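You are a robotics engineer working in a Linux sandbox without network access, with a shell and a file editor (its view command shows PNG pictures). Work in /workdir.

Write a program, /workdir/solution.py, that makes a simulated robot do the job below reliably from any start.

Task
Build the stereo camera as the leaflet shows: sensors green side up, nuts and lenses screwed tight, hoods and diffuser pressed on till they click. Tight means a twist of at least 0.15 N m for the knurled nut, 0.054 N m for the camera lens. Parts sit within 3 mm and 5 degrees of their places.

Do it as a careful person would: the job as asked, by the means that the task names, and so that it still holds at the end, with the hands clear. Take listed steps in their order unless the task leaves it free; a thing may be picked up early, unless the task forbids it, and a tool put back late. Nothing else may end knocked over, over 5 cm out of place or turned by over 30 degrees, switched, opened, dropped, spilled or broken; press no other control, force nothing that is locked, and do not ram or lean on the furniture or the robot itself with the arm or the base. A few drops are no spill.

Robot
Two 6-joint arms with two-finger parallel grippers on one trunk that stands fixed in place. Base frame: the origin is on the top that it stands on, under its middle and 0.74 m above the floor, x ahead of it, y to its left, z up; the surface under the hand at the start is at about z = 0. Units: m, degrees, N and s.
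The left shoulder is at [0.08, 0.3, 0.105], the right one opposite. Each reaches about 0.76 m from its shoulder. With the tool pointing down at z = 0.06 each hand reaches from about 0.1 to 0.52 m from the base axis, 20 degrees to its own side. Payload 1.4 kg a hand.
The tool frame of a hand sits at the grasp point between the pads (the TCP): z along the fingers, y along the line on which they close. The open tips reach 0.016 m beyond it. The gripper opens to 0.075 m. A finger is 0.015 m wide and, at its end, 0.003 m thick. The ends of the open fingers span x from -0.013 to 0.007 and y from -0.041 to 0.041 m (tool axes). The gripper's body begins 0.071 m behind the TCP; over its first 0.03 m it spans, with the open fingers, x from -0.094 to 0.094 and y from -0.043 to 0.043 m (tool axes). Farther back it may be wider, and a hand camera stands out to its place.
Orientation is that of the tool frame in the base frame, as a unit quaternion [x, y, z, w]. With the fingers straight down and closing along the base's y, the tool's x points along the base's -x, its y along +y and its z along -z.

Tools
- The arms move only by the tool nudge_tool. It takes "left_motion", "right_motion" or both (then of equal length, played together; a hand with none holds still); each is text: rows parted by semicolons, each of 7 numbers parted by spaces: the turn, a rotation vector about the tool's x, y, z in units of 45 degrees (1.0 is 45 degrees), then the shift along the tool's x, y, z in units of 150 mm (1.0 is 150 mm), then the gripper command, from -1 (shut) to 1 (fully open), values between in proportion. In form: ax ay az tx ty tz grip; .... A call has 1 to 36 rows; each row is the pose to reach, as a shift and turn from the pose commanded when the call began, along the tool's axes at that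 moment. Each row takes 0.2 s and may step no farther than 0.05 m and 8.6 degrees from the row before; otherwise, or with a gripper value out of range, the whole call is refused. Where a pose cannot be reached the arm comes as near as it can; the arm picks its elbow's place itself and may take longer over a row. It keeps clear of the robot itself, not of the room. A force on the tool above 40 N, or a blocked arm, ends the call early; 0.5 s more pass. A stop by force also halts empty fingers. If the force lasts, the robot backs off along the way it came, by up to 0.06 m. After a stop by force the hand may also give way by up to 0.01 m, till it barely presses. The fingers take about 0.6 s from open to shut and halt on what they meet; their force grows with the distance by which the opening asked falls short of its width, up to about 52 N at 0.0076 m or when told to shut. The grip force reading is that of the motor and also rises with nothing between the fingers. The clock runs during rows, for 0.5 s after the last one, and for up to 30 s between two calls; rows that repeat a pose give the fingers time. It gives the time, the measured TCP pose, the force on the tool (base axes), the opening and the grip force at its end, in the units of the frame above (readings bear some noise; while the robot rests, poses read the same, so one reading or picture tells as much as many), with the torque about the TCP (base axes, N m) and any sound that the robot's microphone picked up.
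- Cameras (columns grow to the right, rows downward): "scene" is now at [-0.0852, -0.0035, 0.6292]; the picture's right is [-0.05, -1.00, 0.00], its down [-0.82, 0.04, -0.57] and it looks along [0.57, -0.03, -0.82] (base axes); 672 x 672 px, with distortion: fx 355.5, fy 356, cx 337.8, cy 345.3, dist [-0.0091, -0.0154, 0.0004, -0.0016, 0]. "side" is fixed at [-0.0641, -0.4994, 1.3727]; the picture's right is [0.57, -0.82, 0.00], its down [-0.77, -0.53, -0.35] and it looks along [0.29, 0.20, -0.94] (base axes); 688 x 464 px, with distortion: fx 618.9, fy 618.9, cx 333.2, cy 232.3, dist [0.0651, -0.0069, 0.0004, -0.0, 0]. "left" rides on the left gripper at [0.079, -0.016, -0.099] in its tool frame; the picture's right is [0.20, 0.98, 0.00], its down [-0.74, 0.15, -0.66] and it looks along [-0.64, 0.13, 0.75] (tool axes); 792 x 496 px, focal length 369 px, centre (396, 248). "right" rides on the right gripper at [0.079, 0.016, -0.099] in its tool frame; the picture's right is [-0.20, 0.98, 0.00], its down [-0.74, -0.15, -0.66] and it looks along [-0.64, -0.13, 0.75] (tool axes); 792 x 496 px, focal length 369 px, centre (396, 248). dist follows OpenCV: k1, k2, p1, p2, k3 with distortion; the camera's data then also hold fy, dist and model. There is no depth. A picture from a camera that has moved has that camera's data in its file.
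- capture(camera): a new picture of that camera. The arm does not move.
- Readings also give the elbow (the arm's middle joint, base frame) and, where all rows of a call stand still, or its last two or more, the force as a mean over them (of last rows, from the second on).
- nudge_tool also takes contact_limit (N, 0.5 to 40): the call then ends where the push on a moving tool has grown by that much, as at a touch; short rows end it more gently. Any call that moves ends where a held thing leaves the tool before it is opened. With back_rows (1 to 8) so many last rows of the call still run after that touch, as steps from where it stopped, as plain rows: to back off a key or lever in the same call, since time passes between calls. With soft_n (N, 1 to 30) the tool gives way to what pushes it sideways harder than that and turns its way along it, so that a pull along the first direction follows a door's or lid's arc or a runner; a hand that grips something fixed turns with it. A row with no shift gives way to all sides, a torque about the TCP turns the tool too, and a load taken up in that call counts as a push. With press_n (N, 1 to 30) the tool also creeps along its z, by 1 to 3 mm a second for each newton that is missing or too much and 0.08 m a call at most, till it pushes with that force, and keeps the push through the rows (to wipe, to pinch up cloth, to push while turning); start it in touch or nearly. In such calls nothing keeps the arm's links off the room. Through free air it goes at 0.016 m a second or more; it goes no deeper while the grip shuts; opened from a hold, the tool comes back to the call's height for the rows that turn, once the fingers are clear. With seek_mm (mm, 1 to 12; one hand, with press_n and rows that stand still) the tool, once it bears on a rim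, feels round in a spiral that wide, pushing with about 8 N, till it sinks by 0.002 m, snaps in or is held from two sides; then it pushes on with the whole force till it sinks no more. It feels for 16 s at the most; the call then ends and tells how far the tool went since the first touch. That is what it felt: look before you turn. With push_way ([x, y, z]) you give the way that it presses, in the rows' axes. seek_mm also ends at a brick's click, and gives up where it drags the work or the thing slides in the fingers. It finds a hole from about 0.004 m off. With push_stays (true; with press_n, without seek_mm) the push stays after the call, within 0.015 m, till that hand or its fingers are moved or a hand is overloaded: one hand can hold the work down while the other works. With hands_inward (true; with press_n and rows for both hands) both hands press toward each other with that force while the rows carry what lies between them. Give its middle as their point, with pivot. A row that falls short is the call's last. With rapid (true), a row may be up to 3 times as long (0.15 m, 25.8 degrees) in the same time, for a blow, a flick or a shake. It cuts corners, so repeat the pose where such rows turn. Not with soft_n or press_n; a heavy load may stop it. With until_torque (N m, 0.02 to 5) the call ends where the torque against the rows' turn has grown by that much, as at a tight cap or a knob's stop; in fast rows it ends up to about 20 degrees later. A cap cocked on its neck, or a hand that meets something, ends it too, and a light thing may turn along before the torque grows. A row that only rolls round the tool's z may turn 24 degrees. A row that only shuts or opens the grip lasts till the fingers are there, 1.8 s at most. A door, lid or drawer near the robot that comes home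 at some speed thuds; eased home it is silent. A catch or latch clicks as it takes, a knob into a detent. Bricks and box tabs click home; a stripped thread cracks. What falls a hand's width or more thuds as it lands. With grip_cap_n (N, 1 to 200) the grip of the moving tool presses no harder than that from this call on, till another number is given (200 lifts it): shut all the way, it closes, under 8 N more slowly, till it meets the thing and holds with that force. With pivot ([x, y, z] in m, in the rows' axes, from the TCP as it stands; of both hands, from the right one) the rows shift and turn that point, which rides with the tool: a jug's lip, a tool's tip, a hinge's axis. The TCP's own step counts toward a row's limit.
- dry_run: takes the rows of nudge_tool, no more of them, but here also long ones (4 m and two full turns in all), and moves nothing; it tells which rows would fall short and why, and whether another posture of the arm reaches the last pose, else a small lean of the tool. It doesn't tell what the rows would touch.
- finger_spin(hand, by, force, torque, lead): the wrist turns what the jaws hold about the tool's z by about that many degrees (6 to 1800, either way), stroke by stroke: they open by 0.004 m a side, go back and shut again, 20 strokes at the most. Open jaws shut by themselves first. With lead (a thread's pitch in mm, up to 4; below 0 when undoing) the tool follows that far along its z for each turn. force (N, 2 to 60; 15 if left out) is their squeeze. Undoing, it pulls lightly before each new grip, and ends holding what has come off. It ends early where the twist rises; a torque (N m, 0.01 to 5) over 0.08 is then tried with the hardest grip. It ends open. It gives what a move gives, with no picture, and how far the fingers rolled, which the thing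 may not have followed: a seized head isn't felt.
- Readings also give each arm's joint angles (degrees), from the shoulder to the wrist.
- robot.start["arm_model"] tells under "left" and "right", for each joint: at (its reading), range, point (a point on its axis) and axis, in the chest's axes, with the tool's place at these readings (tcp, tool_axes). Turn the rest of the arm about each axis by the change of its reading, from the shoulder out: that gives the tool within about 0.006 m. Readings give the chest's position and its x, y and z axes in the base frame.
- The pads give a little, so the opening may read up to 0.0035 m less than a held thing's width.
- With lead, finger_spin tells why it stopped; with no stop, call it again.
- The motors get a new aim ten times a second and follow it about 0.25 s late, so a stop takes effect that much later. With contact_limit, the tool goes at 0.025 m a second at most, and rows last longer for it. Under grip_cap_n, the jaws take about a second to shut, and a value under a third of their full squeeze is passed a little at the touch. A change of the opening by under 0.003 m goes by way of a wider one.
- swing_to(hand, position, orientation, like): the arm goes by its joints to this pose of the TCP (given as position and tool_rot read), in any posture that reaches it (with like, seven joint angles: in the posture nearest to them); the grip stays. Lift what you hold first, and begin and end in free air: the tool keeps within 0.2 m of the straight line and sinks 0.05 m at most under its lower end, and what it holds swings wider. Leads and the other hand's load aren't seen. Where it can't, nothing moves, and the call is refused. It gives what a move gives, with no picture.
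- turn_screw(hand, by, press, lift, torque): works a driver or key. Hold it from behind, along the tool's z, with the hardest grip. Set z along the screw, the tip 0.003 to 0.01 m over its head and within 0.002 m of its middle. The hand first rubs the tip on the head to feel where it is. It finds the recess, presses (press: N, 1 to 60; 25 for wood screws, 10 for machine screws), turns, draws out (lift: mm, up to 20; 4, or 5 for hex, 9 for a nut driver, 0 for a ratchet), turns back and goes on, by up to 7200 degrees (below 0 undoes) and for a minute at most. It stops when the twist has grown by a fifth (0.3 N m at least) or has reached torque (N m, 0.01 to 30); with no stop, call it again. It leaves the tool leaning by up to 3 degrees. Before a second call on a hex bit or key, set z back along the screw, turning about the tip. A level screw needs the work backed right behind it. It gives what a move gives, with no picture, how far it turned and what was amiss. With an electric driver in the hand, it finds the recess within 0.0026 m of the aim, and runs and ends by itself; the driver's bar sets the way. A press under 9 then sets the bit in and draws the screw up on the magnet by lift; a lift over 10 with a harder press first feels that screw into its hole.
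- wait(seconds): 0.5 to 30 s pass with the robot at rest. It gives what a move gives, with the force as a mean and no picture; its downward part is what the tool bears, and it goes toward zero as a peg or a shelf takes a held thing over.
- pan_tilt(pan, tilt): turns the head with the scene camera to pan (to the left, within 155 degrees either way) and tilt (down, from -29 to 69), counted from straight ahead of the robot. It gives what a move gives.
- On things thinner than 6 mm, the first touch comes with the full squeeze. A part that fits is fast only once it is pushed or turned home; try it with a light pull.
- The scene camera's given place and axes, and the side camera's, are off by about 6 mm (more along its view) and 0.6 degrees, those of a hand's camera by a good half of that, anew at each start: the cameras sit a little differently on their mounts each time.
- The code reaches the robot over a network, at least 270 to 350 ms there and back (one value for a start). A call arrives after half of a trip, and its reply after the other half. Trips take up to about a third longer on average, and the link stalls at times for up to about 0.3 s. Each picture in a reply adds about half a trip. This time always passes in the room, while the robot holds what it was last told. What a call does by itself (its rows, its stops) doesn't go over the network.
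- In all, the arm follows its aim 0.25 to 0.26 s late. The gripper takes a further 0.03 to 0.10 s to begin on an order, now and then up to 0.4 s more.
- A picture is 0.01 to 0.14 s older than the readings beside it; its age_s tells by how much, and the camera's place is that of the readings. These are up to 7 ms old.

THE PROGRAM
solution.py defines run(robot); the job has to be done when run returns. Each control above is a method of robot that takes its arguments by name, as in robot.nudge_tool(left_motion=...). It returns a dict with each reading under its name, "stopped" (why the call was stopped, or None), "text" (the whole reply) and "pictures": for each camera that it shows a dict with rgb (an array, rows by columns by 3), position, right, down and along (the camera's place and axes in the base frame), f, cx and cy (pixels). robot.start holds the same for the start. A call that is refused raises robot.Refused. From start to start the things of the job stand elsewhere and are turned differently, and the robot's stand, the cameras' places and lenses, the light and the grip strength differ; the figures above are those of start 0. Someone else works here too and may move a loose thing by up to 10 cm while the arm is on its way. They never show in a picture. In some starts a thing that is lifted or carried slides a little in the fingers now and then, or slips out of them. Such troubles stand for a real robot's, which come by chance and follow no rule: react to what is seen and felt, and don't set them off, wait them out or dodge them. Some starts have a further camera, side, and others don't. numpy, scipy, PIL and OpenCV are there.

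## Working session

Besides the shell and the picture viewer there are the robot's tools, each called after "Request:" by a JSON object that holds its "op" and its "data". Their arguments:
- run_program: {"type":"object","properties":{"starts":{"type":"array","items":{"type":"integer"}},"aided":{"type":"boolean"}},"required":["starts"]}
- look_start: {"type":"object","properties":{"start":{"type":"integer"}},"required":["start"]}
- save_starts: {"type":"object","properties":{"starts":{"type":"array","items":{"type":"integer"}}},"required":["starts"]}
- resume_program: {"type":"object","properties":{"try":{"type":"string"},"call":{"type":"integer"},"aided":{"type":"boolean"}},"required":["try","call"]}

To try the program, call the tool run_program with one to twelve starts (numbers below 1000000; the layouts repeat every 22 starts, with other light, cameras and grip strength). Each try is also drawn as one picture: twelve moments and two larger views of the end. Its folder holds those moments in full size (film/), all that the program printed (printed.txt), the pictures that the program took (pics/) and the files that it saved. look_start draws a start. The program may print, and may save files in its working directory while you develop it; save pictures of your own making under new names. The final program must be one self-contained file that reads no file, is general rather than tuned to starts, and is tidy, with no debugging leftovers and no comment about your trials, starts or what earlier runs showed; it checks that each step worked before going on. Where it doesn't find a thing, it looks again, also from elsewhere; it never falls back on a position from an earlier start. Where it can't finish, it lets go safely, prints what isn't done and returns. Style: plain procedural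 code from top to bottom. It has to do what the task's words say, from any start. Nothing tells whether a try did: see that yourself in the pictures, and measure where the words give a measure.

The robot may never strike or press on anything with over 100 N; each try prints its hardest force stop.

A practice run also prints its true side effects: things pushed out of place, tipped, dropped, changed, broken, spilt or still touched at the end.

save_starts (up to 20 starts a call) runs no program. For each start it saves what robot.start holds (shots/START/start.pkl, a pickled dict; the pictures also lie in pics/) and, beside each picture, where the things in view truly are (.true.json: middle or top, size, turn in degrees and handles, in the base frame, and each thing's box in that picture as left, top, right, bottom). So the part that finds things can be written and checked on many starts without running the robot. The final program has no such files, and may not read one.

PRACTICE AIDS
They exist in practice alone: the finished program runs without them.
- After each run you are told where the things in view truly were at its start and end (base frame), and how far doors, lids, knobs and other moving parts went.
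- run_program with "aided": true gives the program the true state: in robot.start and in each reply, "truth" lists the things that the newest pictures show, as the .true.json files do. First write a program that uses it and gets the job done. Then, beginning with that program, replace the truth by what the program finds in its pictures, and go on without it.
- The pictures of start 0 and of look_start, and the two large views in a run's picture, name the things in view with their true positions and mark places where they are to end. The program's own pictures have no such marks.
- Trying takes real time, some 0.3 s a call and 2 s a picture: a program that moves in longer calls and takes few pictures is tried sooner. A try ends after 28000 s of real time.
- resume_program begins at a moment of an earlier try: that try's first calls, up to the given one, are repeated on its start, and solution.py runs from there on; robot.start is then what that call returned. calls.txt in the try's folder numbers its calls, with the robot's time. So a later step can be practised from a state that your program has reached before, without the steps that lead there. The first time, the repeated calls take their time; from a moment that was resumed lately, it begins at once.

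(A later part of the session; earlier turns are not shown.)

```bash
cd /workdir/src; cat g_space.py i_plan.py
```

```text
# ---------------------------------------------------------------- room to move

CRUISE = 60.0  # an empty hand keeps this far from the table
CARRY = 20.0  # a part is carried this low, where nothing is in its way
LEVELS = (130, 100, 80, 60, 45, 30, 20, 10, 0)
TALL = 160.0  # the height assumed where no picture tells
OUTWARD = (40, 20, 0, -20, 60, 80)  # bearings for a parked arm, in degrees


def finger_cloud():
    """Points on the +y finger and its carriage, counted from its pad."""
    points = []
    for z in (TIP, 12.8, 6, 0, -6, -12.6, -20, -28, -35, -50, -71):
        back = np.interp(-z, (-TIP, -12.8, 35, 50), (0, -6.6, -49, -94))
        thickness = np.interp(-z, (-TIP, 12.6, 50), (2.7, 7.5, 27))
        points += [(x, y, z) for x in np.linspace(back, 6.4, 3 + int(-back / 11)) for y in (0, thickness)]
    return np.array(points)


FINGER_CLOUD = finger_cloud()
HAND_BODY = np.mgrid[-94:6:4j, -43:43:3j, -95:-71:2j].reshape(3, -1).T
HAND_CAMERA = np.mgrid[-12:12:3j, -12:12:3j, -22:0:2j].reshape(3, -1).T


def hand_points(arm, opening, load=None):
    """Points on a hand and on what it holds, in the tool's frame."""
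    points = [(FINGER_CLOUD + (0, opening / 2, 0)) * (1, side, 1) for side in (-1, 1)]
    points += [HAND_BODY, apply(arm.mount, HAND_CAMERA)]
    if load:
        points.append(apply(load.pose, outline(load.kind.shape, np.array([1e3, 0, 1e3]), 14)[:, :3]))
    return np.vstack(points)


def new_map(value=0.0):
    return np.full(MAP_SIZE[::-1], value, np.float32)


def map_at(image, points):
    column, row = np.clip(np.round(to_cells(points)).astype(int), 0, np.array(MAP_SIZE) - 1).T
    return image[row, column]


def map_points(mask, step=1):
    return np.argwhere(mask[::step, ::step])[:, ::-1] * step * CELL + MAP_CORNER


def widened(image, margin):
    return cv2.dilate(image, cv2.getStructuringElement(cv2.MORPH_ELLIPSE, (2 * int(margin / CELL) + 1,) * 2))


def without_slivers(image, width):
    return cv2.morphologyEx(np.float32(image), cv2.MORPH_OPEN, np.ones((int(width / CELL) | 1,) * 2))


def carve(world, view):
    """Lowers the map of heights to the lines along which a view shows bare table, a wooden rest or a flat part."""
    bare, wood = (np.uint8(likeness(view.tones, colour) * ~view.covered > 0.5) for colour in ("table", "wood"))
    low = cv2.morphologyEx(bare | np.uint8(without_slivers(wood, 6)), cv2.MORPH_CLOSE, np.ones((3, 3)))
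    bare = cv2.erode(bare, np.ones((2, 2)))
    for thing in world.things:
        if thing.kind.height < 10:
            fill_solid(view, low, apply(thing.spot.pose, corners_of(thing.kind.shape[0], 2)))
    for z in LEVELS:
        if z < view.pose[2, 3] - 40:
            clear = from_above(view, low * ~view.covered if z >= 30 else bare, z) > 0.5
            np.minimum(world.heights, z, out=world.heights, where=clear)


def map_room(world, views):
    """Finds the table top, and the planes that bound the wall and the leaflet before it."""
    patches = np.uint8(without_slivers(world.heights == 0, 30))
    _, labels, stats, _ = cv2.connectedComponentsWithStats(patches)
    largest = labels == 1 + stats[1:, cv2.CC_STAT_AREA].argmax()
    corners = cv2.boxPoints(cv2.minAreaRect(np.float32(map_points(largest))))
    world.table = new_map()
    fill_hull(world.table, to_cells(corners), 1)
    wall = find_wall(views, corners)
    world.leaflet = find_leaflet(views, wall)
    faces = [(-0.866, 0, 0.5, 0), (0.99, 0, 0.139, -183), (0, 1, 0, -210), (0, -1, 0, -210), (0, 0, 1, -257)]
    world.solids = [faces @ inverse(world.leaflet), [(-1, 0, 0, 10)] @ inverse(wall)]


def heights_of(placed):
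    """A map of the heights of shapes, each given with its pose."""
    heights = new_map()
    solids = [apply(T, corners_of(e)) for shape, T in placed for e in shape if e.z1 > e.z0]
    for corners in sorted(solids, key=lambda corners: corners[:, 2].max()):
        fill_hull(heights, to_cells(corners), corners[:, 2].max())
    return heights


def obstacles(world, without=None, idle=False):
    """What is in the way: height maps with a tight and a wide margin, and a map of unknown things.

    With idle, each arm reckons with the other one as parked.
    """
    feet = [(ARM_FEET + [rod(0, 0, 0, 20, 60, ANY)], pose())]
    things = [(thing.kind.shape, thing.spot.pose) for thing in world.things]
    explained = heights_of(feet + things + [([rod(60, y, 0, 1, 62, ANY) for y in (-300, 300)], pose())])
    fill_hull(explained, to_cells(apply(world.leaflet, LEAFLET)), 1)
    unknown = without_slivers(world.heights * world.table * (widened(explained, 6) == 0), 6)
    known = heights_of(feet + [placed for placed, thing in zip(things, world.things) if thing is not without])
    postures = [arm.rest if idle else joints_for(arm.hand, arm.reading) for arm in world.arms.values()]
    others = [np.vstack([MAST, robot_balls(hand, q)]) for hand, q in zip(world.arms, postures)]
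    return Record(tight=widened(np.maximum(known, without_slivers(unknown * (unknown > 45), 14)), 2),
                  wide=widened(np.maximum(known, unknown), 14), unknown=unknown,
                  solids=world.solids, others=dict(zip(world.arms, others[::-1])), failed=world.failed)


def lack_of_height(space, arm, balls):
    """How far balls (x, y, z, radius) must rise to travel safely."""
    floor = CARRY if arm.load else CRUISE
    return (np.maximum(map_at(space.wide, balls) + 18, floor) - balls[:, 2] + balls[:, 3]).max()


def hand_balls(arm, q, points):
    return np.c_[apply(true_chain(arm, q, gravity_load(arm.hand, q))[0], points), np.zeros(len(points))]


def intrusion(space, arm, q, points, tight=False):
    """How deep the arm at these readings, with these points on its hand, reaches into anything."""
    hand, links = hand_balls(arm, q, points), arm_balls(arm.hand, q)
    balls = np.vstack([hand, links[4:]])
    if tight:
        depths = [(map_at(space.tight, balls) - 0.5 - balls[:, 2] + balls[:, 3]).max()]
    else:
        depths = [lack_of_height(space, arm, balls)]
    depths += [((5 if tight else 18) + balls[:, 3] - (balls[:, :3] @ faces[:, :3].T + faces[:, 3]).max(1)).max()
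               for faces in space.solids]
    for some, others, margin in ((balls[::-3], space.others[arm.hand], 0), (hand, links[:8], 2)):
        gaps = length(some[:, None, :3] - others[:, :3]) - some[:, 3:] - others[:, 3]
        depths.append(margin + (0 if tight else 12) - gaps.min())
    return max(depths)


def ladder(space, arm, T, points, way=UP):
    """Poses from T out along a way, leaned where the arm is short, till the hand is above everything."""
    poses = []
    for distance in np.arange(0, 200, 5):
        U = within_reach(arm, pose(*distance * way) @ T)
        if U is None:
            break
        poses.append(U)
        if lack_of_height(space, arm, np.c_[apply(U, points), np.zeros(len(points))]) <= 0:
            break
    return poses


def rise(world, space, arm, way=UP):
    """Lifts the hand till it is above everything."""
    poses = ladder(space, arm, true_pose(arm, arm.command), hand_points(arm, arm.opening, arm.load), way)
    if len(poses) > 1:
        follow(world, arm, poses[:0:-2][::-1])


def by_joints(hand, stations, step):
    """Joint angles from station to station, by which the tool moves about step at a time."""
    out = [stations[0]]
    for a, b in zip(stations, stations[1:]):
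        fine = [chain(hand, q)[0] for q in np.linspace(a, b, 9)]
        distance, turned = np.max([apart(A, B) for A, B in zip(fine, fine[1:])], axis=0) * 8
        out += list(np.linspace(a, b, 2 + int(max(distance / step, turned / (7 * DEG))))[1:])
    return out


def low_routes(space, arm, start, goal, points):
    """Ways on which a held part keeps close over what lies under it, the lowest and shortest first."""
    middle, choices = chain(arm.hand, (start + goal) / 2)[0], []
    aside = min(70, 0.3 * apart(chain(arm.hand, start)[0], chain(arm.hand, goal)[0])[0])
    for x, y in np.mgrid[-2:3, -2:3].reshape(2, -1).T * aside if aside > 20 else [(0, 0)]:
        via = joints_for(arm.hand, pose(x, y) @ middle)
        if slack(via) > 0:
            way = by_joints(arm.hand, [start, via, goal], 18)
            lacks = np.array([lack_of_height(space, arm, hand_balls(arm, q, points)) for q in way])
            apart_by = np.abs(np.subtract.outer(*[range(len(way))] * 2))
            lacks = (lacks - 15 * np.maximum(apart_by - 1, 0)).max(1)
            poses = [raised(chain(arm.hand, q)[0], lack + 1) for q, lack in zip(way, lacks)]
            choices.append((sum(T[2, 3] for T in poses), poses))
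    for _, poses in sorted(choices, key=lambda choice: choice[0])[:8]:
        yield [joints_for(arm.hand, T) for T in poses] + [goal]


def high_routes(hand, start, goal):
    """Ways between two sets of joint angles, the shortest detours first."""
    def drawn_in(q, share, roll):
        return np.r_[q[:5] + share * np.r_[0, DEG * np.array([-20, 20, -8, 0]) - q[1:5]], roll]

    detours = [[]] + [[q - (0, lift * DEG, 0, 0, 0, 0) for q in (start, goal)] for lift in (3, 7, 14)]
    detours += [[drawn_in(start, share, first), drawn_in(goal, share, second)]
                for share in (0.3, 0.6, 1.0) for first, second in ((start[5], goal[5]), (0, 0))]
    random = np.random.default_rng(0)
    detours += [[drawn_in(q, random.uniform(0, 1), random.uniform(-1.6, 1.6)) + random.normal(0, 12 * DEG, 6)
                 for q in (start, goal)] for _ in range(40)]
    for stations in detours:
        yield by_joints(hand, [start, *stations, goal], 34)


def routes(space, arm, goal, points):
    """Free ways to the goal's joint angles. Next to its ends, a way may be as narrow as they are."""
    start, narrow = joints_for(arm.hand, arm.command), []
    ends = np.maximum([intrusion(space, arm, q, points) for q in (start, goal)], 0)
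    for ways in (low_routes(space, arm, start, goal, points) if arm.load else [], high_routes(arm.hand, start, goal)):
        for way in ways:
            if min(slack(q) for q in way) < min(0, slack(start)):
                continue
            places = np.array([chain(arm.hand, q)[0][:3, 3] for q in way])
            allowed = 2 + (ends * (length(places[:, None] - places[[0, -1]]) < 80)).max(1)
            depths = np.array([intrusion(space, arm, q, points) for q in way])
            if (depths <= allowed).all():
                yield way
            elif (depths <= allowed + 10).all():
                narrow.append((np.maximum(depths - allowed, 0).sum(), way))
    yield from (way for _, way in sorted(narrow, key=lambda choice: choice[0])[:4])


def travel(world, space, arm, goal, opening=None, then=()):
    """Takes the hand up and over to the goal's joint angles, if the robot also admits the poses to follow then."""
    rise(world, space, arm)
    if not arm.aim_is_exact:
        take_aim(world, arm, arm.command)
    after = [reading_for(arm, T) for T in then]
    for way in routes(space, arm, goal, hand_points(arm, max(arm.opening, opening or 0), arm.load)):
        commands = [chain(arm.hand, q)[0] for q in way]
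        admitted = admits(world, arm, commands + after)
        if admitted == len(commands + after):
            if not play(world, arm, commands, opening):
                raise Setback("the arm was stopped on its way")
            return
        if admitted >= len(commands) - 1:
            break
    raise NoWay("no free way was found")


def park(world, arm, bearings=OUTWARD, lean=-18):
    """Raises an arm out of the way, turned outward as far as there is room."""
    space, points = obstacles(world), hand_points(arm, 75)
    postures = [DEG * np.array([SIDE[arm.hand] * bearing, lean, -44 - 0.45 * lean, -8, 0, 0]) for bearing in bearings]
    arm.rest = min(postures, key=lambda q: max(0, intrusion(space, arm, q, points)))
    if np.abs(joints_for(arm.hand, arm.command) - arm.rest).max() > 3 * DEG:
        travel(world, space, arm, arm.rest)


# ---------------------------------------------------------------- planning grips

PITCHES = DEG * np.array([0, 12, -12, 18, -18, 24, -24, 30, -30, 35, -35, 45, 50, 54, 57])
RIGHTING = (-40, -45, 57, 62)  # pitches of the grips that take a part lying on its side and can stand it up
MOVING = (90, -90, 110, -110, 72, -72, -130, 148)  # of those that can only lay a toppled part on its side
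ROOM = 12.0  # how much wider than a part the fingers open
TIP_CORNERS = np.array([(6.4, 0, 15.1), (5, 0, TIP), (-6.6, 0, 12.8)])


def grip_at(point, tip, yaw, pitch):
    """The tool's pose with its pads on either side of a point (x, y), and its lowest corner at the height tip."""
    T = tool_down(0, 0, 0, yaw, pitch)
    return pose(*point - apply(T, (0, 0, 10))[:2], tip - apply(T, TIP_CORNERS)[:, 2].min()) @ T


def turns_of(kind):
    return [pose(yaw=yaw) for yaw in np.arange(0, 2 * np.pi - 0.01, kind.period or 15 * DEG)]


def strain(space, arm, poses, points):
    """How awkward it is for an arm to pass these poses; infinite if it cannot."""
    if any(slack(joints_for(arm.hand, T)) < -10 * DEG for T in poses):
        return np.inf
    joints = [joints_at(arm, T) for T in poses]
    least = min(slack(q) for q in joints)
    if least < 2 * DEG or any(intrusion(space, arm, q, points, tight=True) > 0 for q in joints):
        return np.inf
    hand = apply(poses[0], points)
    crowding = sum(np.mean(hand[:, 2] < map_at(heights, hand)) for heights in (space.wide, space.unknown))
    failures = sum(np.exp(-np.sum(np.divide(apart(poses[0], T), spread) ** 2))
                   for other, T in space.failed if other is arm for spread in ((40, 25 * DEG), (10, 3 * DEG)))
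    return max(0, 1 - least / (14 * DEG)) + 0.1 * joints[0][5] ** 2 + 6 * crowding + 2.5 * failures


def way_in(T, top):
    """The tool's poses for taking or leaving a part at T: there, farther out, and just clear of the height top."""
    clear = np.clip((top + 8 - apply(T, TIP_CORNERS)[:, 2].min()) / max(-T[2, 2], 0.3), 8, 45)
    return [T @ pose(z=-distance) for distance in (0, clear / 2, clear)]


def way_to(T, load):
    """way_in() for taking a part at T as load tells; the grip is raised a little where the table is in the way."""
    grip = T @ inverse(load.pose)
    tips = np.vstack([TIP_CORNERS + (0, side * (load.width + ROOM + 5) / 2, 0) for side in (-1, 1)])
    return way_in(raised(grip, np.clip(0.8 - apply(grip, tips)[:, 2].min(), 0, 7)), heights_spanned(load.kind, T)[1])


def seat_of(world, step, place):
    works = known(world, world.work_kind)
    if not works:
        raise Setback("the work is not in sight")
    return works[0].spot.pose @ pose(place, 0, step.home)


def best_seat(world, space, arm, step, place, load):
    """The least strain with which a part can be built in as it is held, and its turn on the work."""
    seat, turns, points = seat_of(world, step, place), turns_of(step.kind), hand_points(arm, load.width + ROOM)
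    strains = np.array([strain(space, arm, [raised(seat @ turned @ inverse(load.pose), z) for z in (1, step.lift + 9)],
                               points) for turned in turns])
    if step.fix == "screw":
        strains += sum(0.25 * np.isinf(np.roll(strains, k)) for k in range(1, 9))
    return strains.min(), turns[strains.argmin()]


def grips(world, step, pitch, rest):
    """Each arm with each way of holding a part that rests at a height. A flat hand has to grip it higher."""
    body = apply(grip_at(np.zeros(2), rest, 0, pitch), HAND_BODY)[:, 2].min()
    tip = max(step.tip, 0.8 - rest, min(4 - body, step.kind.shape[0].z1 - 8))
    return [(arm, Record(kind=step.kind, width=width, pose=inverse(grip_at(np.zeros(2), tip, yaw * DEG, pitch))))
            for arm in world.arms.values() for yaw, width in step.holds]


def odd_grips(world, step, pitches):
    """Each arm with each way of holding a toppled part: round its body at these pitches, or else by its ends."""
    kind, body = step.kind, max(step.kind.shape[:4], key=lambda e: e.z1 - e.z0)
    ends = pose(0, 0, kind.height / 2) @ twist((0, 0, 0, np.pi / 2, 0, 0))
    holds = [(ends, 0, kind.height)] * (pitches is MOVING)
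    for (yaw, width), pitch in itertools.product(step.holds, pitches):
        height = max(body.z1 - 8, 0.7 * body.z1) if abs(pitch) < 70 else (body.z0 + body.z1) / 2
        holds.append((pose(0, 0, height, yaw * DEG), pitch * DEG, width))
    return [(arm, Record(kind=kind, width=width, pose=inverse(centre @ tool_down(0, 0, 0, 0, pitch) @ pose(z=-10))))
            for arm in world.arms.values() for centre, pitch, width in holds]


def best_pick(space, arm, thing, load, cost, direct=False):
    """The least awkward of the plans for taking a thing so that it sits in the hand as load tells."""
    points, plans = hand_points(arm, load.width + ROOM), []
    for turned in turns_of(thing.kind):
        poses = way_to(thing.spot.pose @ turned, load)
        distance, angle = apart(tool_pose(arm), poses[0])
        effort = strain(space, arm, poses, points) if abs(poses[0][2, 1]) < 0.6 else np.inf
        effort += min(distance, 200) / 600 + angle / 4 + 8 * abs(poses[0][2, 1])
        plans.append(Record(thing=thing, arm=arm, load=load, turned=turned, poses=poses, direct=direct,
                            cost=cost + effort))
    return min(plans, key=lambda plan: plan.cost)


def plan_pick(world, step, place):
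    """Chooses thing, arm and grip. Unless the plan is direct, the part has to be set down for the seater."""
    things = known(world, step.kind)
    things = list(filter(astray, things))[:1] or things[:sum(other is step for other, _ in world.to_do)]
    spaces = [obstacles(world, thing, idle=True) for thing in things]
    seater, plans = None, []
    for pitch in PITCHES:
        leaning = max(pitch, -1.3 * pitch) / (12 * DEG)
        if seater and min(plan.cost for plan in plans) < leaning + 0.5:
            continue
        may_seat = abs(pitch) <= 24 * DEG or (seater is None and pitch <= 45 * DEG)
        for thing, space in zip(things, spaces):
            T = thing.spot.pose
            for arm, load in grips(world, step, pitch, T[2, 3] if T[2, 2] > 0.9 else 0):
                seat = best_seat(world, space, arm, step, place, load)[0] if may_seat else np.inf
                if seat + leaning < (seater.cost if seater else np.inf):
                    seater = Record(arm=arm, cost=seat + leaning)
                plans.append(best_pick(space, arm, thing, load, min(seat, 6) + leaning, direct=seat < 8))
    if things[0].spot.pose[2, 2] < 0.5:
        plans += [best_pick(spaces[0], arm, things[0], load, cost)
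                  for pitches, cost in ((RIGHTING, 9), (MOVING, 16)) for arm, load in odd_grips(world, step, pitches)]
    best = min(plans, key=lambda plan: plan.cost)
    if seater is None or best.cost == np.inf:
        raise Setback(f"the {step.kind.name} or its place is out of reach")
    world.seater = seater.arm
    return best


def lie_for(load):
    """The attitude in which a held part can be set down: upright, or else on its side."""
    up = -load.pose[2, :3]
    if up[2] > 0.4:
        return pose()
    up = np.r_[up[:2], 0] / length(up[:2])
    lie = frame([UP, np.cross(up, UP), up], 0)
    return raised(lie, -heights_spanned(load.kind, lie)[0])


def resting_grip(arm, load, lie):
    """The tool's pose that holds a part on the table in the attitude lie, or so near it that it falls into it."""
    grip, points = lie @ inverse(load.pose), hand_points(arm, load.width + ROOM)
    for lean in np.arange(0, 13, 2) * DEG:
        T = grip @ twist((0, 0, 0, 0, -lean * np.sign(grip[2, 0]), 0))
        T = raised(T, -heights_spanned(load.kind, T @ load.pose)[0])
        if apply(T, points[points[:, 2] < -20])[:, 2].min() > 6:
            break
    return T


def can_right(world, space, kind, T):
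    """Whether a part that lies on its side at T can be stood up."""
    thing = Record(kind=kind, spot=Record(pose=levelled(kind, T)))
    return any(best_pick(space, arm, thing, load, 0).cost < 3
               for arm, load in odd_grips(world, world.to_do[0][0], RIGHTING[::2]))


def plan_drop(world, space, arm, load, lie):
    """The tool's poses for setting a load down on bare table in the attitude lie, where it can be taken as needed."""
    bare = (world.heights == 0) & (world.table > 0) & (space.tight == 0)
    room = CELL * cv2.distanceTransform(np.uint8(bare), cv2.DIST_L2, 3)
    spots = map_points(room > min(load.kind.radius + 15, 0.9 * room.max()), 10)
    own, seaters = (length(spots - arm_base(one.hand)[:2]) for one in (arm, world.seater or arm))
    awkward = (np.abs(seaters - 330) / 80 + np.abs(own - 360) / 200 + length(spots - arm.reading[:2, 3]) / 300
               + np.maximum(120 - spots[:, 0], 0) / 50 - np.minimum(map_at(room, spots), 80) / 25)
    points, top = hand_points(arm, load.width + ROOM), heights_spanned(load.kind, lie)[1]
    grip, best = resting_grip(arm, load, lie), None
    for x, y in spots[np.argsort(awkward)[:450:3]]:
        places = [pose(x, y, 0, yaw) for yaw in np.arange(0, 360, 20) * DEG]
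        ways = [way_in(raised(place @ grip, 2), top) for place in places]
        strains = [strain(space, arm, poses, points) for poses in ways]
        for k in np.argsort(strains):
            if strains[k] < 3:
                best = best or ways[k]
                if lie[2, 2] > 0.9 or can_right(world, space, load.kind, places[k] @ lie):
                    return ways[k]
    return best


def plan_strokes(world, space, step, place):
    """The arm, its grip, and the yaws from which and to which it can best turn a part in its seat."""
    seat, notch, best = seat_of(world, step, place), 10 * DEG, None
    for pitch in PITCHES[PITCHES < 46 * DEG]:
        for arm, load in grips(world, step, pitch, step.home):
            points = hand_points(arm, load.width + ROOM)
            poses = [seat @ pose(yaw=k * notch) @ inverse(load.pose) for k in range(36)]
            free = [strain(space, arm, [T, raised(T, 12)], points) < 3 for T in poses]
            for first in np.flatnonzero(free):
                count = (free[first:] + free[:first] + [False]).index(False) - 1
                worth = min(count, 18) - abs(pitch) / (4 * DEG) + (apart(tool_pose(arm), seat)[0] < 120)
                if count >= 3 and (best is None or worth > best.worth):
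                    best = Record(arm=arm, load=load, worth=worth, start=(first + count) * notch, span=count * notch)
        if best and best.worth >= 15 - abs(pitch) / (4 * DEG):
            break
    if best is None:
        raise Setback(f"the {step.kind.name} is out of reach for turning")
    return best
```

```bash
cd /workdir/src; cat j_handle.py l_build.py
```

```text
# ---------------------------------------------------------------- taking and leaving parts

def go_over(world, arm, poses, opening=None, way=UP):
    """Brings the hand to free air over poses, the innermost first; returns the way down to the outermost."""
    world.aim = arm, poses[0]
    make_way(world, arm)
    space = obstacles(world)
    down = ladder(space, arm, poses[-1], hand_points(arm, opening or arm.opening, arm.load), way)[::-1]
    if not down:
        raise NoWay("the place is out of reach")
    travel(world, space, arm, joints_at(arm, down[0]), opening, then=down[::4] + poses[::-1])
    return down[::-2][::-1]


def confirm(world, arm, thing):
    """Looks at a part from close by; if it is gone, and no other one is in sight, looks whether it has toppled."""
    view, place = look(world, arm), thing.spot.pose[:3, 3]
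    observe(world, Record(**vars(view)), around=(place, 150))
    if thing.shot is not view.shot and any(thing is other for other in world.things):
        holds_up(world, view, thing)
    if not any(other.shot is view.shot for other in known(world, thing.kind)):
        find_stray(world, view, thing.kind, place)


def approach(world, step, place):
    """Goes to a part and looks, till a plan holds on the spot; returns that plan and the poses down to it."""
    plan = None
    for _ in range(6):
        for kind in (world.work_kind, step.kind):
            if not known(world, kind):
                search(world, kind)
        last, plan = plan, plan_pick(world, step, place)
        down = go_over(world, plan.arm, plan.poses, plan.load.width + ROOM, -plan.poses[0][:3, 2])
        if last and last.arm is plan.arm and last.thing is plan.thing:
            return plan, down
        confirm(world, plan.arm, plan.thing)
    raise Setback(f"no {step.kind.name} was where it seemed to be")


def take_up(world, arm, load, thing, T):
    """Grips a thing that lies at T as load tells, and lifts it. For a thin one, the fingertips touch down."""
    kind, (grip, middle, clear) = load.kind, way_to(T, load)
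    grip = raised(grip, -2.3 * (kind.height < 5))
    follow(world, arm, [clear], step=6)
    settle(world, arm, clear, within=1.5)
    follow(world, arm, [middle, grip @ pose(z=-4)], step=6)
    follow(world, arm, [grip], step=1.5)
    settle(world, arm, grip, within=1.0)
    set_opening(world, arm, 0, grip_cap_n=200)
    view, support = look(world, arm), 0
    if abs(arm.opening - load.width + 1.5) < 3.5:
        sigma = part_sigma(kind, 2, (5 if astray(thing) else 0.7) * DEG)
        T, support, _ = fit_shape(view, kind.shape, T, sigma, search=6)
    if support < 0.45:
        set_opening(world, arm, max(arm.opening, load.width) + ROOM)
        raise Setback(f"the fingers did not shut on the {kind.name} as they should")
    arm.load = Record(kind=kind, width=load.width, pose=inverse(view.tool) @ T, support=support)
    forget(world, [thing] + [other for other in known(world, kind) if apart(other.spot.pose, T)[0] < 15])
    np.minimum(world.heights, kind.rest, out=world.heights, where=widened(heights_of([(kind.shape, T)]), 6) > 0)
    follow(world, arm, [raised(grip, 10)], step=4)
    upward = grip[2, 2] < -0.9 or map_at(heights_of(the_work(world)), T[:3, 3]) > 0
    rise(world, obstacles(world), arm, UP if upward else -grip[:3, 2])


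def pick(world, step, place):
    """Takes a part up, unless it has fallen into its seat; returns the plan by which it did."""
    plan, down = approach(world, step, place)
    arm, thing = plan.arm, plan.thing
    follow(world, arm, down, step=12)
    view = look(world, arm)
    T, support = refit(world, view, thing, 10)
    if support < 0.45:
        thing.trust -= 0.2
        raise Setback(f"the {step.kind.name} is not clear from close by")
    if (step.fix != "click" and apart(T, seat_of(world, step, place))[0] < 15 and in_seat(world, view, step, place, T)):
        forget(world, [thing])
        world.placed = True
    else:
        take_up(world, arm, plan.load, thing, T @ plan.turned)
    return plan


def let_go(world, arm, way=UP):
    """Opens the fingers and takes the hand out."""
    width, arm.load = arm.load.width, None
    set_opening(world, arm, width + ROOM)
    rise(world, obstacles(world), arm, way)


def find_load(arm, view):
    """Measures how the part sits in the fingers; it may have slid."""
    load, T = arm.load, view.tool @ arm.load.pose
    best = fit_shape(view, load.kind.shape, T, part_sigma(load.kind, 1, DEG), search=6)
    if best[1] < 0.85 * load.support:
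        fits = [fit_shape(view, load.kind.shape, T, part_sigma(load.kind, 0.5, 0.5 * DEG))]
        for slide, tilt in itertools.product((0, 4, 8, 12), (0, -8, 8, -18, 18)):
            slid = pose(z=-slide) @ view.tool @ twist((0, 0, 0, 0, tilt * DEG, 0)) @ load.pose
            fits.append(fit_shape(view, load.kind.shape, slid, part_sigma(load.kind, 3, 4 * DEG), search=10))
        for fit in fits:
            best = fit if fit[1] > best[1] + 0.03 else best
    if best[1] < 0.6 * load.support:
        return T
    load.pose = inverse(view.tool) @ best[0]
    return best[0]


def set_down(world, arm):
    """Sets the held part down on the table."""
    for _ in range(3):
        held, lie = arm.load.pose, lie_for(arm.load)
        poses = plan_drop(world, obstacles(world), arm, arm.load, lie)
        if poses is None:
            raise Setback("there is no room to set the part down")
        down = go_over(world, arm, [poses[0], raised(poses[0], 10)])
        find_load(arm, look(world, arm))
        if np.less(apart(held, arm.load.pose), (2.5, 5 * DEG)).all():
            break
    follow(world, arm, down, step=10)
    follow(world, arm, [raised(poses[0], 2), raised(poses[0], -4)], step=2)
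    T = tool_pose(arm) @ arm.load.pose @ inverse(lie)
    T = pose(*T[:2, 3], 0, yaw_of(T)) @ lie
    world.things.append(Record(kind=arm.load.kind, spot=Record(pose=T), trust=1.0, shot=None))
    let_go(world, arm, -poses[0][:3, 2])


# ---------------------------------------------------------------- building parts in

def find_work(world, view, others=()):
    """The work's pose as a hand's camera sees it from close by."""
    guess, fits = seat_of(world, STEPS[0], 0) @ pose(z=-STEPS[0].home), []
    for shift, search_by in (((0, 0, 0), 10), ((0, 0, 0), 0), ((-3, 0, 0), 0), ((3, 0, 0), 0), ((0, 0, 0), 30)):
        fits.append(fit_shape(view, world.work_kind.shape, guess @ pose(*shift),
                              (4, 4, 1.5, 0.5 * DEG, 0.5 * DEG, 1.5 * DEG), others, search=search_by))
        if fits[-1][1] > 0.8:
            break
    T, support, _ = max(fits, key=lambda fit: fit[1])
    if support < 0.5:
        raise Setback("the work is not where it was")
    known(world, world.work_kind)[0].spot = Record(pose=pose(*T[:2, 3], 0, yaw_of(T)))
    world.work_yaw = yaw_of(T)
    return T


def tool_over(arm, seat, height):
    """The tool's pose that holds its part at a height over a seat."""
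    return raised(seat, height) @ inverse(arm.load.pose)


def offset_from(arm, seat):
    """Where the held part is, counted from a seat."""
    return (tool_pose(arm) @ arm.load.pose - seat)[:3, 3]


def lower(world, arm, seat, height, step):
    play(world, arm, [reading_for(arm, tool_over(arm, seat, height))], step=step)


def line_up(world, arm, step, place):
    """Brings the held part over its seat; returns the pose that it is to have, and how far the arm sags."""
    def measure():
        view = look(world, arm)
        return find_work(world, view, [(step.kind.shape, find_load(arm, view))]) @ pose(place, 0, step.home) @ turned

    for _ in range(3):
        space, held = obstacles(world), arm.load.pose
        cost, turned = best_seat(world, space, arm, step, place, arm.load)
        if cost > 8:
            set_down(world, arm)
            raise NoWay("the part cannot go in as it is held")
        seat = seat_of(world, step, place) @ turned
        first = tool_over(arm, seat, step.lift + 9)
        if step.kind.radius > 50:
            first = min((pose(*aside * seat[:3, 1] + 7 * UP) @ first for aside in (-50, 50)),
                        key=lambda T: strain(space, arm, [T], hand_points(arm, arm.opening)))
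        follow(world, arm, go_over(world, arm, [tool_over(arm, seat, 0), first]), step=8)
        sag, seat = max(0, (arm.command - arm.reading)[2, 3]), measure()
        if np.less(apart(held, arm.load.pose), (2.5, 5 * DEG)).all():
            break
    if step.kind.radius > 50:
        follow(world, arm, [tool_over(arm, seat, step.lift + 9 + sag)], step=8)
        return seat, sag
    follow(world, arm, [tool_over(arm, seat, step.lift + 4 + sag)], step=1.5)
    return measure(), sag


def likeliest_spot(touches, sunk, sight, rise_by):
    """Where the seat most likely is, after touches at which the part sank or did not.

    A picture errs most along its line of sight, and by how much shows in the height at which the work is met.
    """
    grid = np.dstack(np.meshgrid(*[np.arange(-6, 6.1, 0.2)] * 2))
    off = grid - np.clip(0.7 * sight[:2] * rise_by / min(sight[2], -0.5), -2, 2)
    chance = (1 + (length(off) ** 2 - (off @ sight[:2]) ** 2 * 1.2) / 2.5) ** -2.5
    for touch, has_sunk in zip(touches, sunk):
        near = np.exp(-(length(grid - touch[:2]) / 0.8) ** 4)
        chance *= near + 0.001 if has_sunk else 1 - 0.9 * near
    return grid.reshape(-1, 2)[cv2.GaussianBlur(chance, (0, 0), 2).argmax()]


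def find_way_in(world, arm, step, seat, sag):
    """Touches down on one spot after another till the held part sinks in; returns the seat as felt."""
    sight = (seat - tool_pose(arm) @ arm.mount)[:3, 3]
    touches, spot, trim = [], np.zeros(2), np.zeros(2)
    for count in range(16):
        waggle = (count > 4) * (count % 3 - 1) * 0.6 / step.kind.radius if step.kind.period else 0
        wanted = pose(*spot) @ seat @ pose(yaw=waggle)
        aim = pose(*trim) @ wanted
        follow(world, arm, [tool_over(arm, aim, step.lift + 2.5 + sag)], step=1.5)
        settle(world, arm, tool_over(arm, wanted, step.lift + 2.5), within=0.5)
        lower(world, arm, aim, step.lift - 8, 1)
        touches.append(offset_from(arm, seat))
        heights = np.array(touches)[:, 2]
        rim_height = np.percentile(heights, 75)
        sunk = heights < max(rim_height - 1.8, step.lift - 2.7, (step.lift + step.stop) / 2 - 0.5)
        if sunk[-1]:
            return pose(*touches[-1][:2] - spot) @ aim
        lower(world, arm, aim, step.lift + 6 + sag, 4)
        trim = np.clip(trim + 0.5 * (spot - touches[-1][:2]), -4, 4)
        spot = likeliest_spot(touches, sunk, sight / length(sight), rim_height - step.lift)
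    raise Setback(f"the {step.kind.name} found no way in")


def slide_home(world, arm, step, seat):
    """Slides the held part down as far as it goes by itself; where it catches, it is eased from side to side."""
    for count in range(14):
        aim = pose(*(count % 7 > 0) * 3 * about(2, 137 * DEG * count)[:2, 0]) @ seat
        if count % 7:
            lower(world, arm, aim, offset_from(arm, seat)[2] + 6, 3)
        lower(world, arm, aim, step.stop - 6, 3)
        if offset_from(arm, seat)[2] < step.stop + 2.5:
            return pose(*offset_from(arm, seat)[:2]) @ seat if count else seat
        if count % 7 == 6:
            play(world, arm, [arm.command] * 2, press_n=3, seek_mm=3, push_way=list(-arm.command[2, :3]))
            take_aim(world, arm, arm.reading)
            if length(offset_from(arm, seat)[:2]) > 5:
                break
            seat = pose(*offset_from(arm, seat)[:2]) @ seat
    raise Setback(f"the {step.kind.name} stuck on its way in")


def in_seat(world, view, step, place, T):
    """Whether a part that shows at T is in its seat. Pictures tell less along the line of sight."""
    seat = find_work(world, view, [(step.kind.shape, T)]) @ pose(place, 0, step.home + step.stop)
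    off, sight = (T - seat)[:3, 3], (T - view.pose)[:3, 3]
    return (length(np.cross(off, sight)) / length(sight) < 3.3 and length(off) < 7
            and apart(facing_like(step.kind, T, yaw_of(seat)), seat)[1] < 9 * DEG)


def press_home(world, arm, step, seat):
    """Presses the held part down till it clicks."""
    for depth in (8, 12, 17, 24):
        if not world.clicked:
            lower(world, arm, seat, -depth, 1.5)
    lower(world, arm, seat, -1, 4)
    if not world.clicked:
        raise Setback(f"the {step.kind.name} did not click")


def start_thread(world, arm, step, seat):
    """Gives the held part a first turn, pressing lightly, so that its thread takes."""
    space, points = obstacles(world), hand_points(arm, arm.load.width + ROOM)
    poses = []
    for angle in np.arange(7.5, 121, 7.5) * DEG:
        T = tool_over(arm, seat @ pose(yaw=-angle), step.stop)
        if strain(space, arm, [T], points) == np.inf:
            break
        poses.append(reading_for(arm, raised(T, -4)))
    if poses:
        play(world, arm, poses + [raised(poses[-1], 3)])


def insert(world, arm, step, place):
    """Puts the held part in its seat and lets go of it."""
    world.clicked = False
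    seat = slide_home(world, arm, step, find_way_in(world, arm, step, *line_up(world, arm, step, place)))
    if step.fix == "click":
        press_home(world, arm, step, seat)
    else:
        view = look(world, arm)
        if not in_seat(world, view, step, place, find_load(arm, view)):
            raise Setback(f"the {step.kind.name} went down beside its seat")
    if step.fix == "screw":
        start_thread(world, arm, step, seat)
    world.placed = True
    let_go(world, arm)


def seen_in_seat(world, arm, step, place, heights):
    """Looks at a part in its seat; returns the seat's pose and the part's height over it."""
    view, home = look(world, arm), pose(place, 0, step.home)
    seat = find_work(world, view, [(step.kind.shape, raised(seat_of(world, step, place), np.mean(heights)))]) @ home
    sigma = (0.3, 0.3, 3, 0.3 * DEG, 0.3 * DEG, DEG if step.kind.period else 1e-3)
    others = [(world.work_kind.shape, seat @ inverse(home))]
    T, support, _ = max((fit_shape(view, step.kind.shape, raised(seat, z), sigma, others) for z in heights),
                        key=lambda fit: fit[1])
    if support < 0.35:
        world.placed, world.lost = False, Record(kind=step.kind, pose=seat)
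        raise Setback(f"the {step.kind.name} is not in its seat")
    return seat, (inverse(seat) @ T)[2, 3]


def stroke(world, arm, step, tool_at, span, near_home):
    """Turns the gripped part by up to span; returns how far it did, and whether the part has come tight."""
    angles = np.linspace(0, span, 2 + int(span / ((7.5 if near_home else 15) * DEG)))[1:]
    if play(world, arm, [reading_for(arm, tool_at(angle)) for angle in angles],
            until_torque=step.tight / 2, rapid=not near_home):
        return span, arm.torque[2] >= step.tight
    turned = min(np.linspace(0, span, 200), key=lambda angle: apart(tool_at(angle), tool_pose(arm))[1])
    for turned in np.arange(turned, min(turned + 36 * DEG, span + 3 * DEG), 3 * DEG):
        follow(world, arm, [tool_at(turned)] * 3)
        if arm.torque[2] >= step.tight:
            return turned, True
    return turned, False


def screw_in(world, step, place):
    """Turns a part that sits on its thread down, stroke by stroke, till it is tight."""
    plan = plan_strokes(world, obstacles(world, idle=True), step, place)
    arm, seat, height = plan.arm, seat_of(world, step, place), step.stop

    def tool_at(angle):
        return raised(seat, height) @ pose(yaw=plan.start - angle) @ inverse(plan.load.pose)

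    over = raised(tool_at(0), step.kind.height - step.tip + 5)
    follow(world, arm, go_over(world, arm, [tool_at(0), over], plan.load.width + ROOM), step=10)
    seat, height = seen_in_seat(world, arm, step, place, np.arange(0, step.stop + 3, 2))
    follow(world, arm, [tool_at(0)], step=4)
    for _ in range(int(12 * 2 * np.pi / plan.span)):
        seat, height = seen_in_seat(world, arm, step, place, height + np.array([-1.5, 0, 1]))
        follow(world, arm, [tool_at(0)], step=2)
        settle(world, arm, tool_at(0), within=1.5)
        set_opening(world, arm, 0, grip_cap_n=step.squeeze)
        if arm.opening < plan.load.width - 6:
            set_opening(world, arm, plan.load.width + ROOM)
            raise Setback(f"the fingers missed the {step.kind.name}")
        turned, tight = stroke(world, arm, step, tool_at, plan.span, height < 1.8)
        set_opening(world, arm, plan.load.width + ROOM)
        if tight and seen_in_seat(world, arm, step, place, (-1, 0, 1))[1] < 1:
            return
        back = np.linspace(turned, 0, 2 + int(turned / (18 * DEG)))[1:]
        follow(world, arm, [tool_at(angle) for angle in back], rapid=True)
    raise Setback(f"the {step.kind.name} did not come tight")


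def mark_built(world, step, place):
    """Adds a part to the model of the work."""
    before = world.work_kind
    colour = "orange" if step.kind.name == "front plate" else before.colour
    shape = before.shape + shifted(step.kind.shape, place, step.home)
    world.work_kind = kind_of(before.name, colour, shape, period=np.pi)
    for work in known(world, before):
        work.kind = world.work_kind
    world.placed, world.clicked, world.failed = False, False, []
    world.to_do.pop(0)


def build_in(world, step, place):
    """Fetches a part, puts it in its place and makes it fast."""
    while not (world.placed or world.clicked):
        holding = [arm for arm in world.arms.values() if arm.load]
        if holding:
            insert(world, holding[0], step, place)
            if step.fix != "screw":
                seen_in_seat(world, holding[0], step, place, (0, 2))
        else:
            plan = pick(world, step, place)
            if plan.arm.load and not plan.direct:
                set_down(world, plan.arm)
    if step.fix == "screw":
        screw_in(world, step, place)
    mark_built(world, step, place)


# ---------------------------------------------------------------- the job

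def recover(world, setbacks):
    """Looks for a part that was lost, or else at the whole table. A part is tried once more as it is held."""
    lost, world.lost = world.lost, None
    for arm in world.arms.values():
        if arm.load and (world.placed or world.clicked):
            let_go(world, arm)
        elif arm.load and setbacks < 2 and known(world, world.work_kind):
            return
        elif arm.load:
            set_down(world, arm)
    if lost and not world.clicked:
        miss(world, lost.kind, lost.pose)
        if look_near(world, world.missed[-1]):
            return
    for arm in world.arms.values():
        park(world, arm)
    look_round(world)


def stand_down(world):
    """Sets down what a hand still holds, parks the arms and turns the head to the work."""
    for arm in world.arms.values():
        with suppress(Setback, world.robot.Refused):
            if arm.load:
                set_down(world, arm)
    for arm in world.arms.values():
        with suppress(Setback, world.robot.Refused):
            park(world, arm)
    for work in known(world, world.work_kind):
        world.robot.pan_tilt(pan=np.arctan2(work.spot.pose[1, 3], work.spot.pose[0, 3]) / DEG, tilt=58)


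def run(robot):
    world, setbacks, upset = new_world(robot), 0, False
    while world.to_do and setbacks < 10:
        world.aim = None
        try:
            if not world.surveyed:
                survey(world)
            elif upset:
                recover(world, setbacks)
            build_in(world, *world.to_do[0])
            setbacks, upset = 0, False
        except (Setback, robot.Refused) as setback:
            print("Setback:", setback)
            upset = not isinstance(setback, NoWay) or bool(world.lost)
            setbacks += 1 if upset else 0.2
            if world.aim and not world.lost:
                world.failed.append(world.aim)
    stand_down(world)
    if world.to_do:
        print("Not done:", ", ".join(step.kind.name for step, _ in world.to_do))
    else:
        print("The camera is built.")
```

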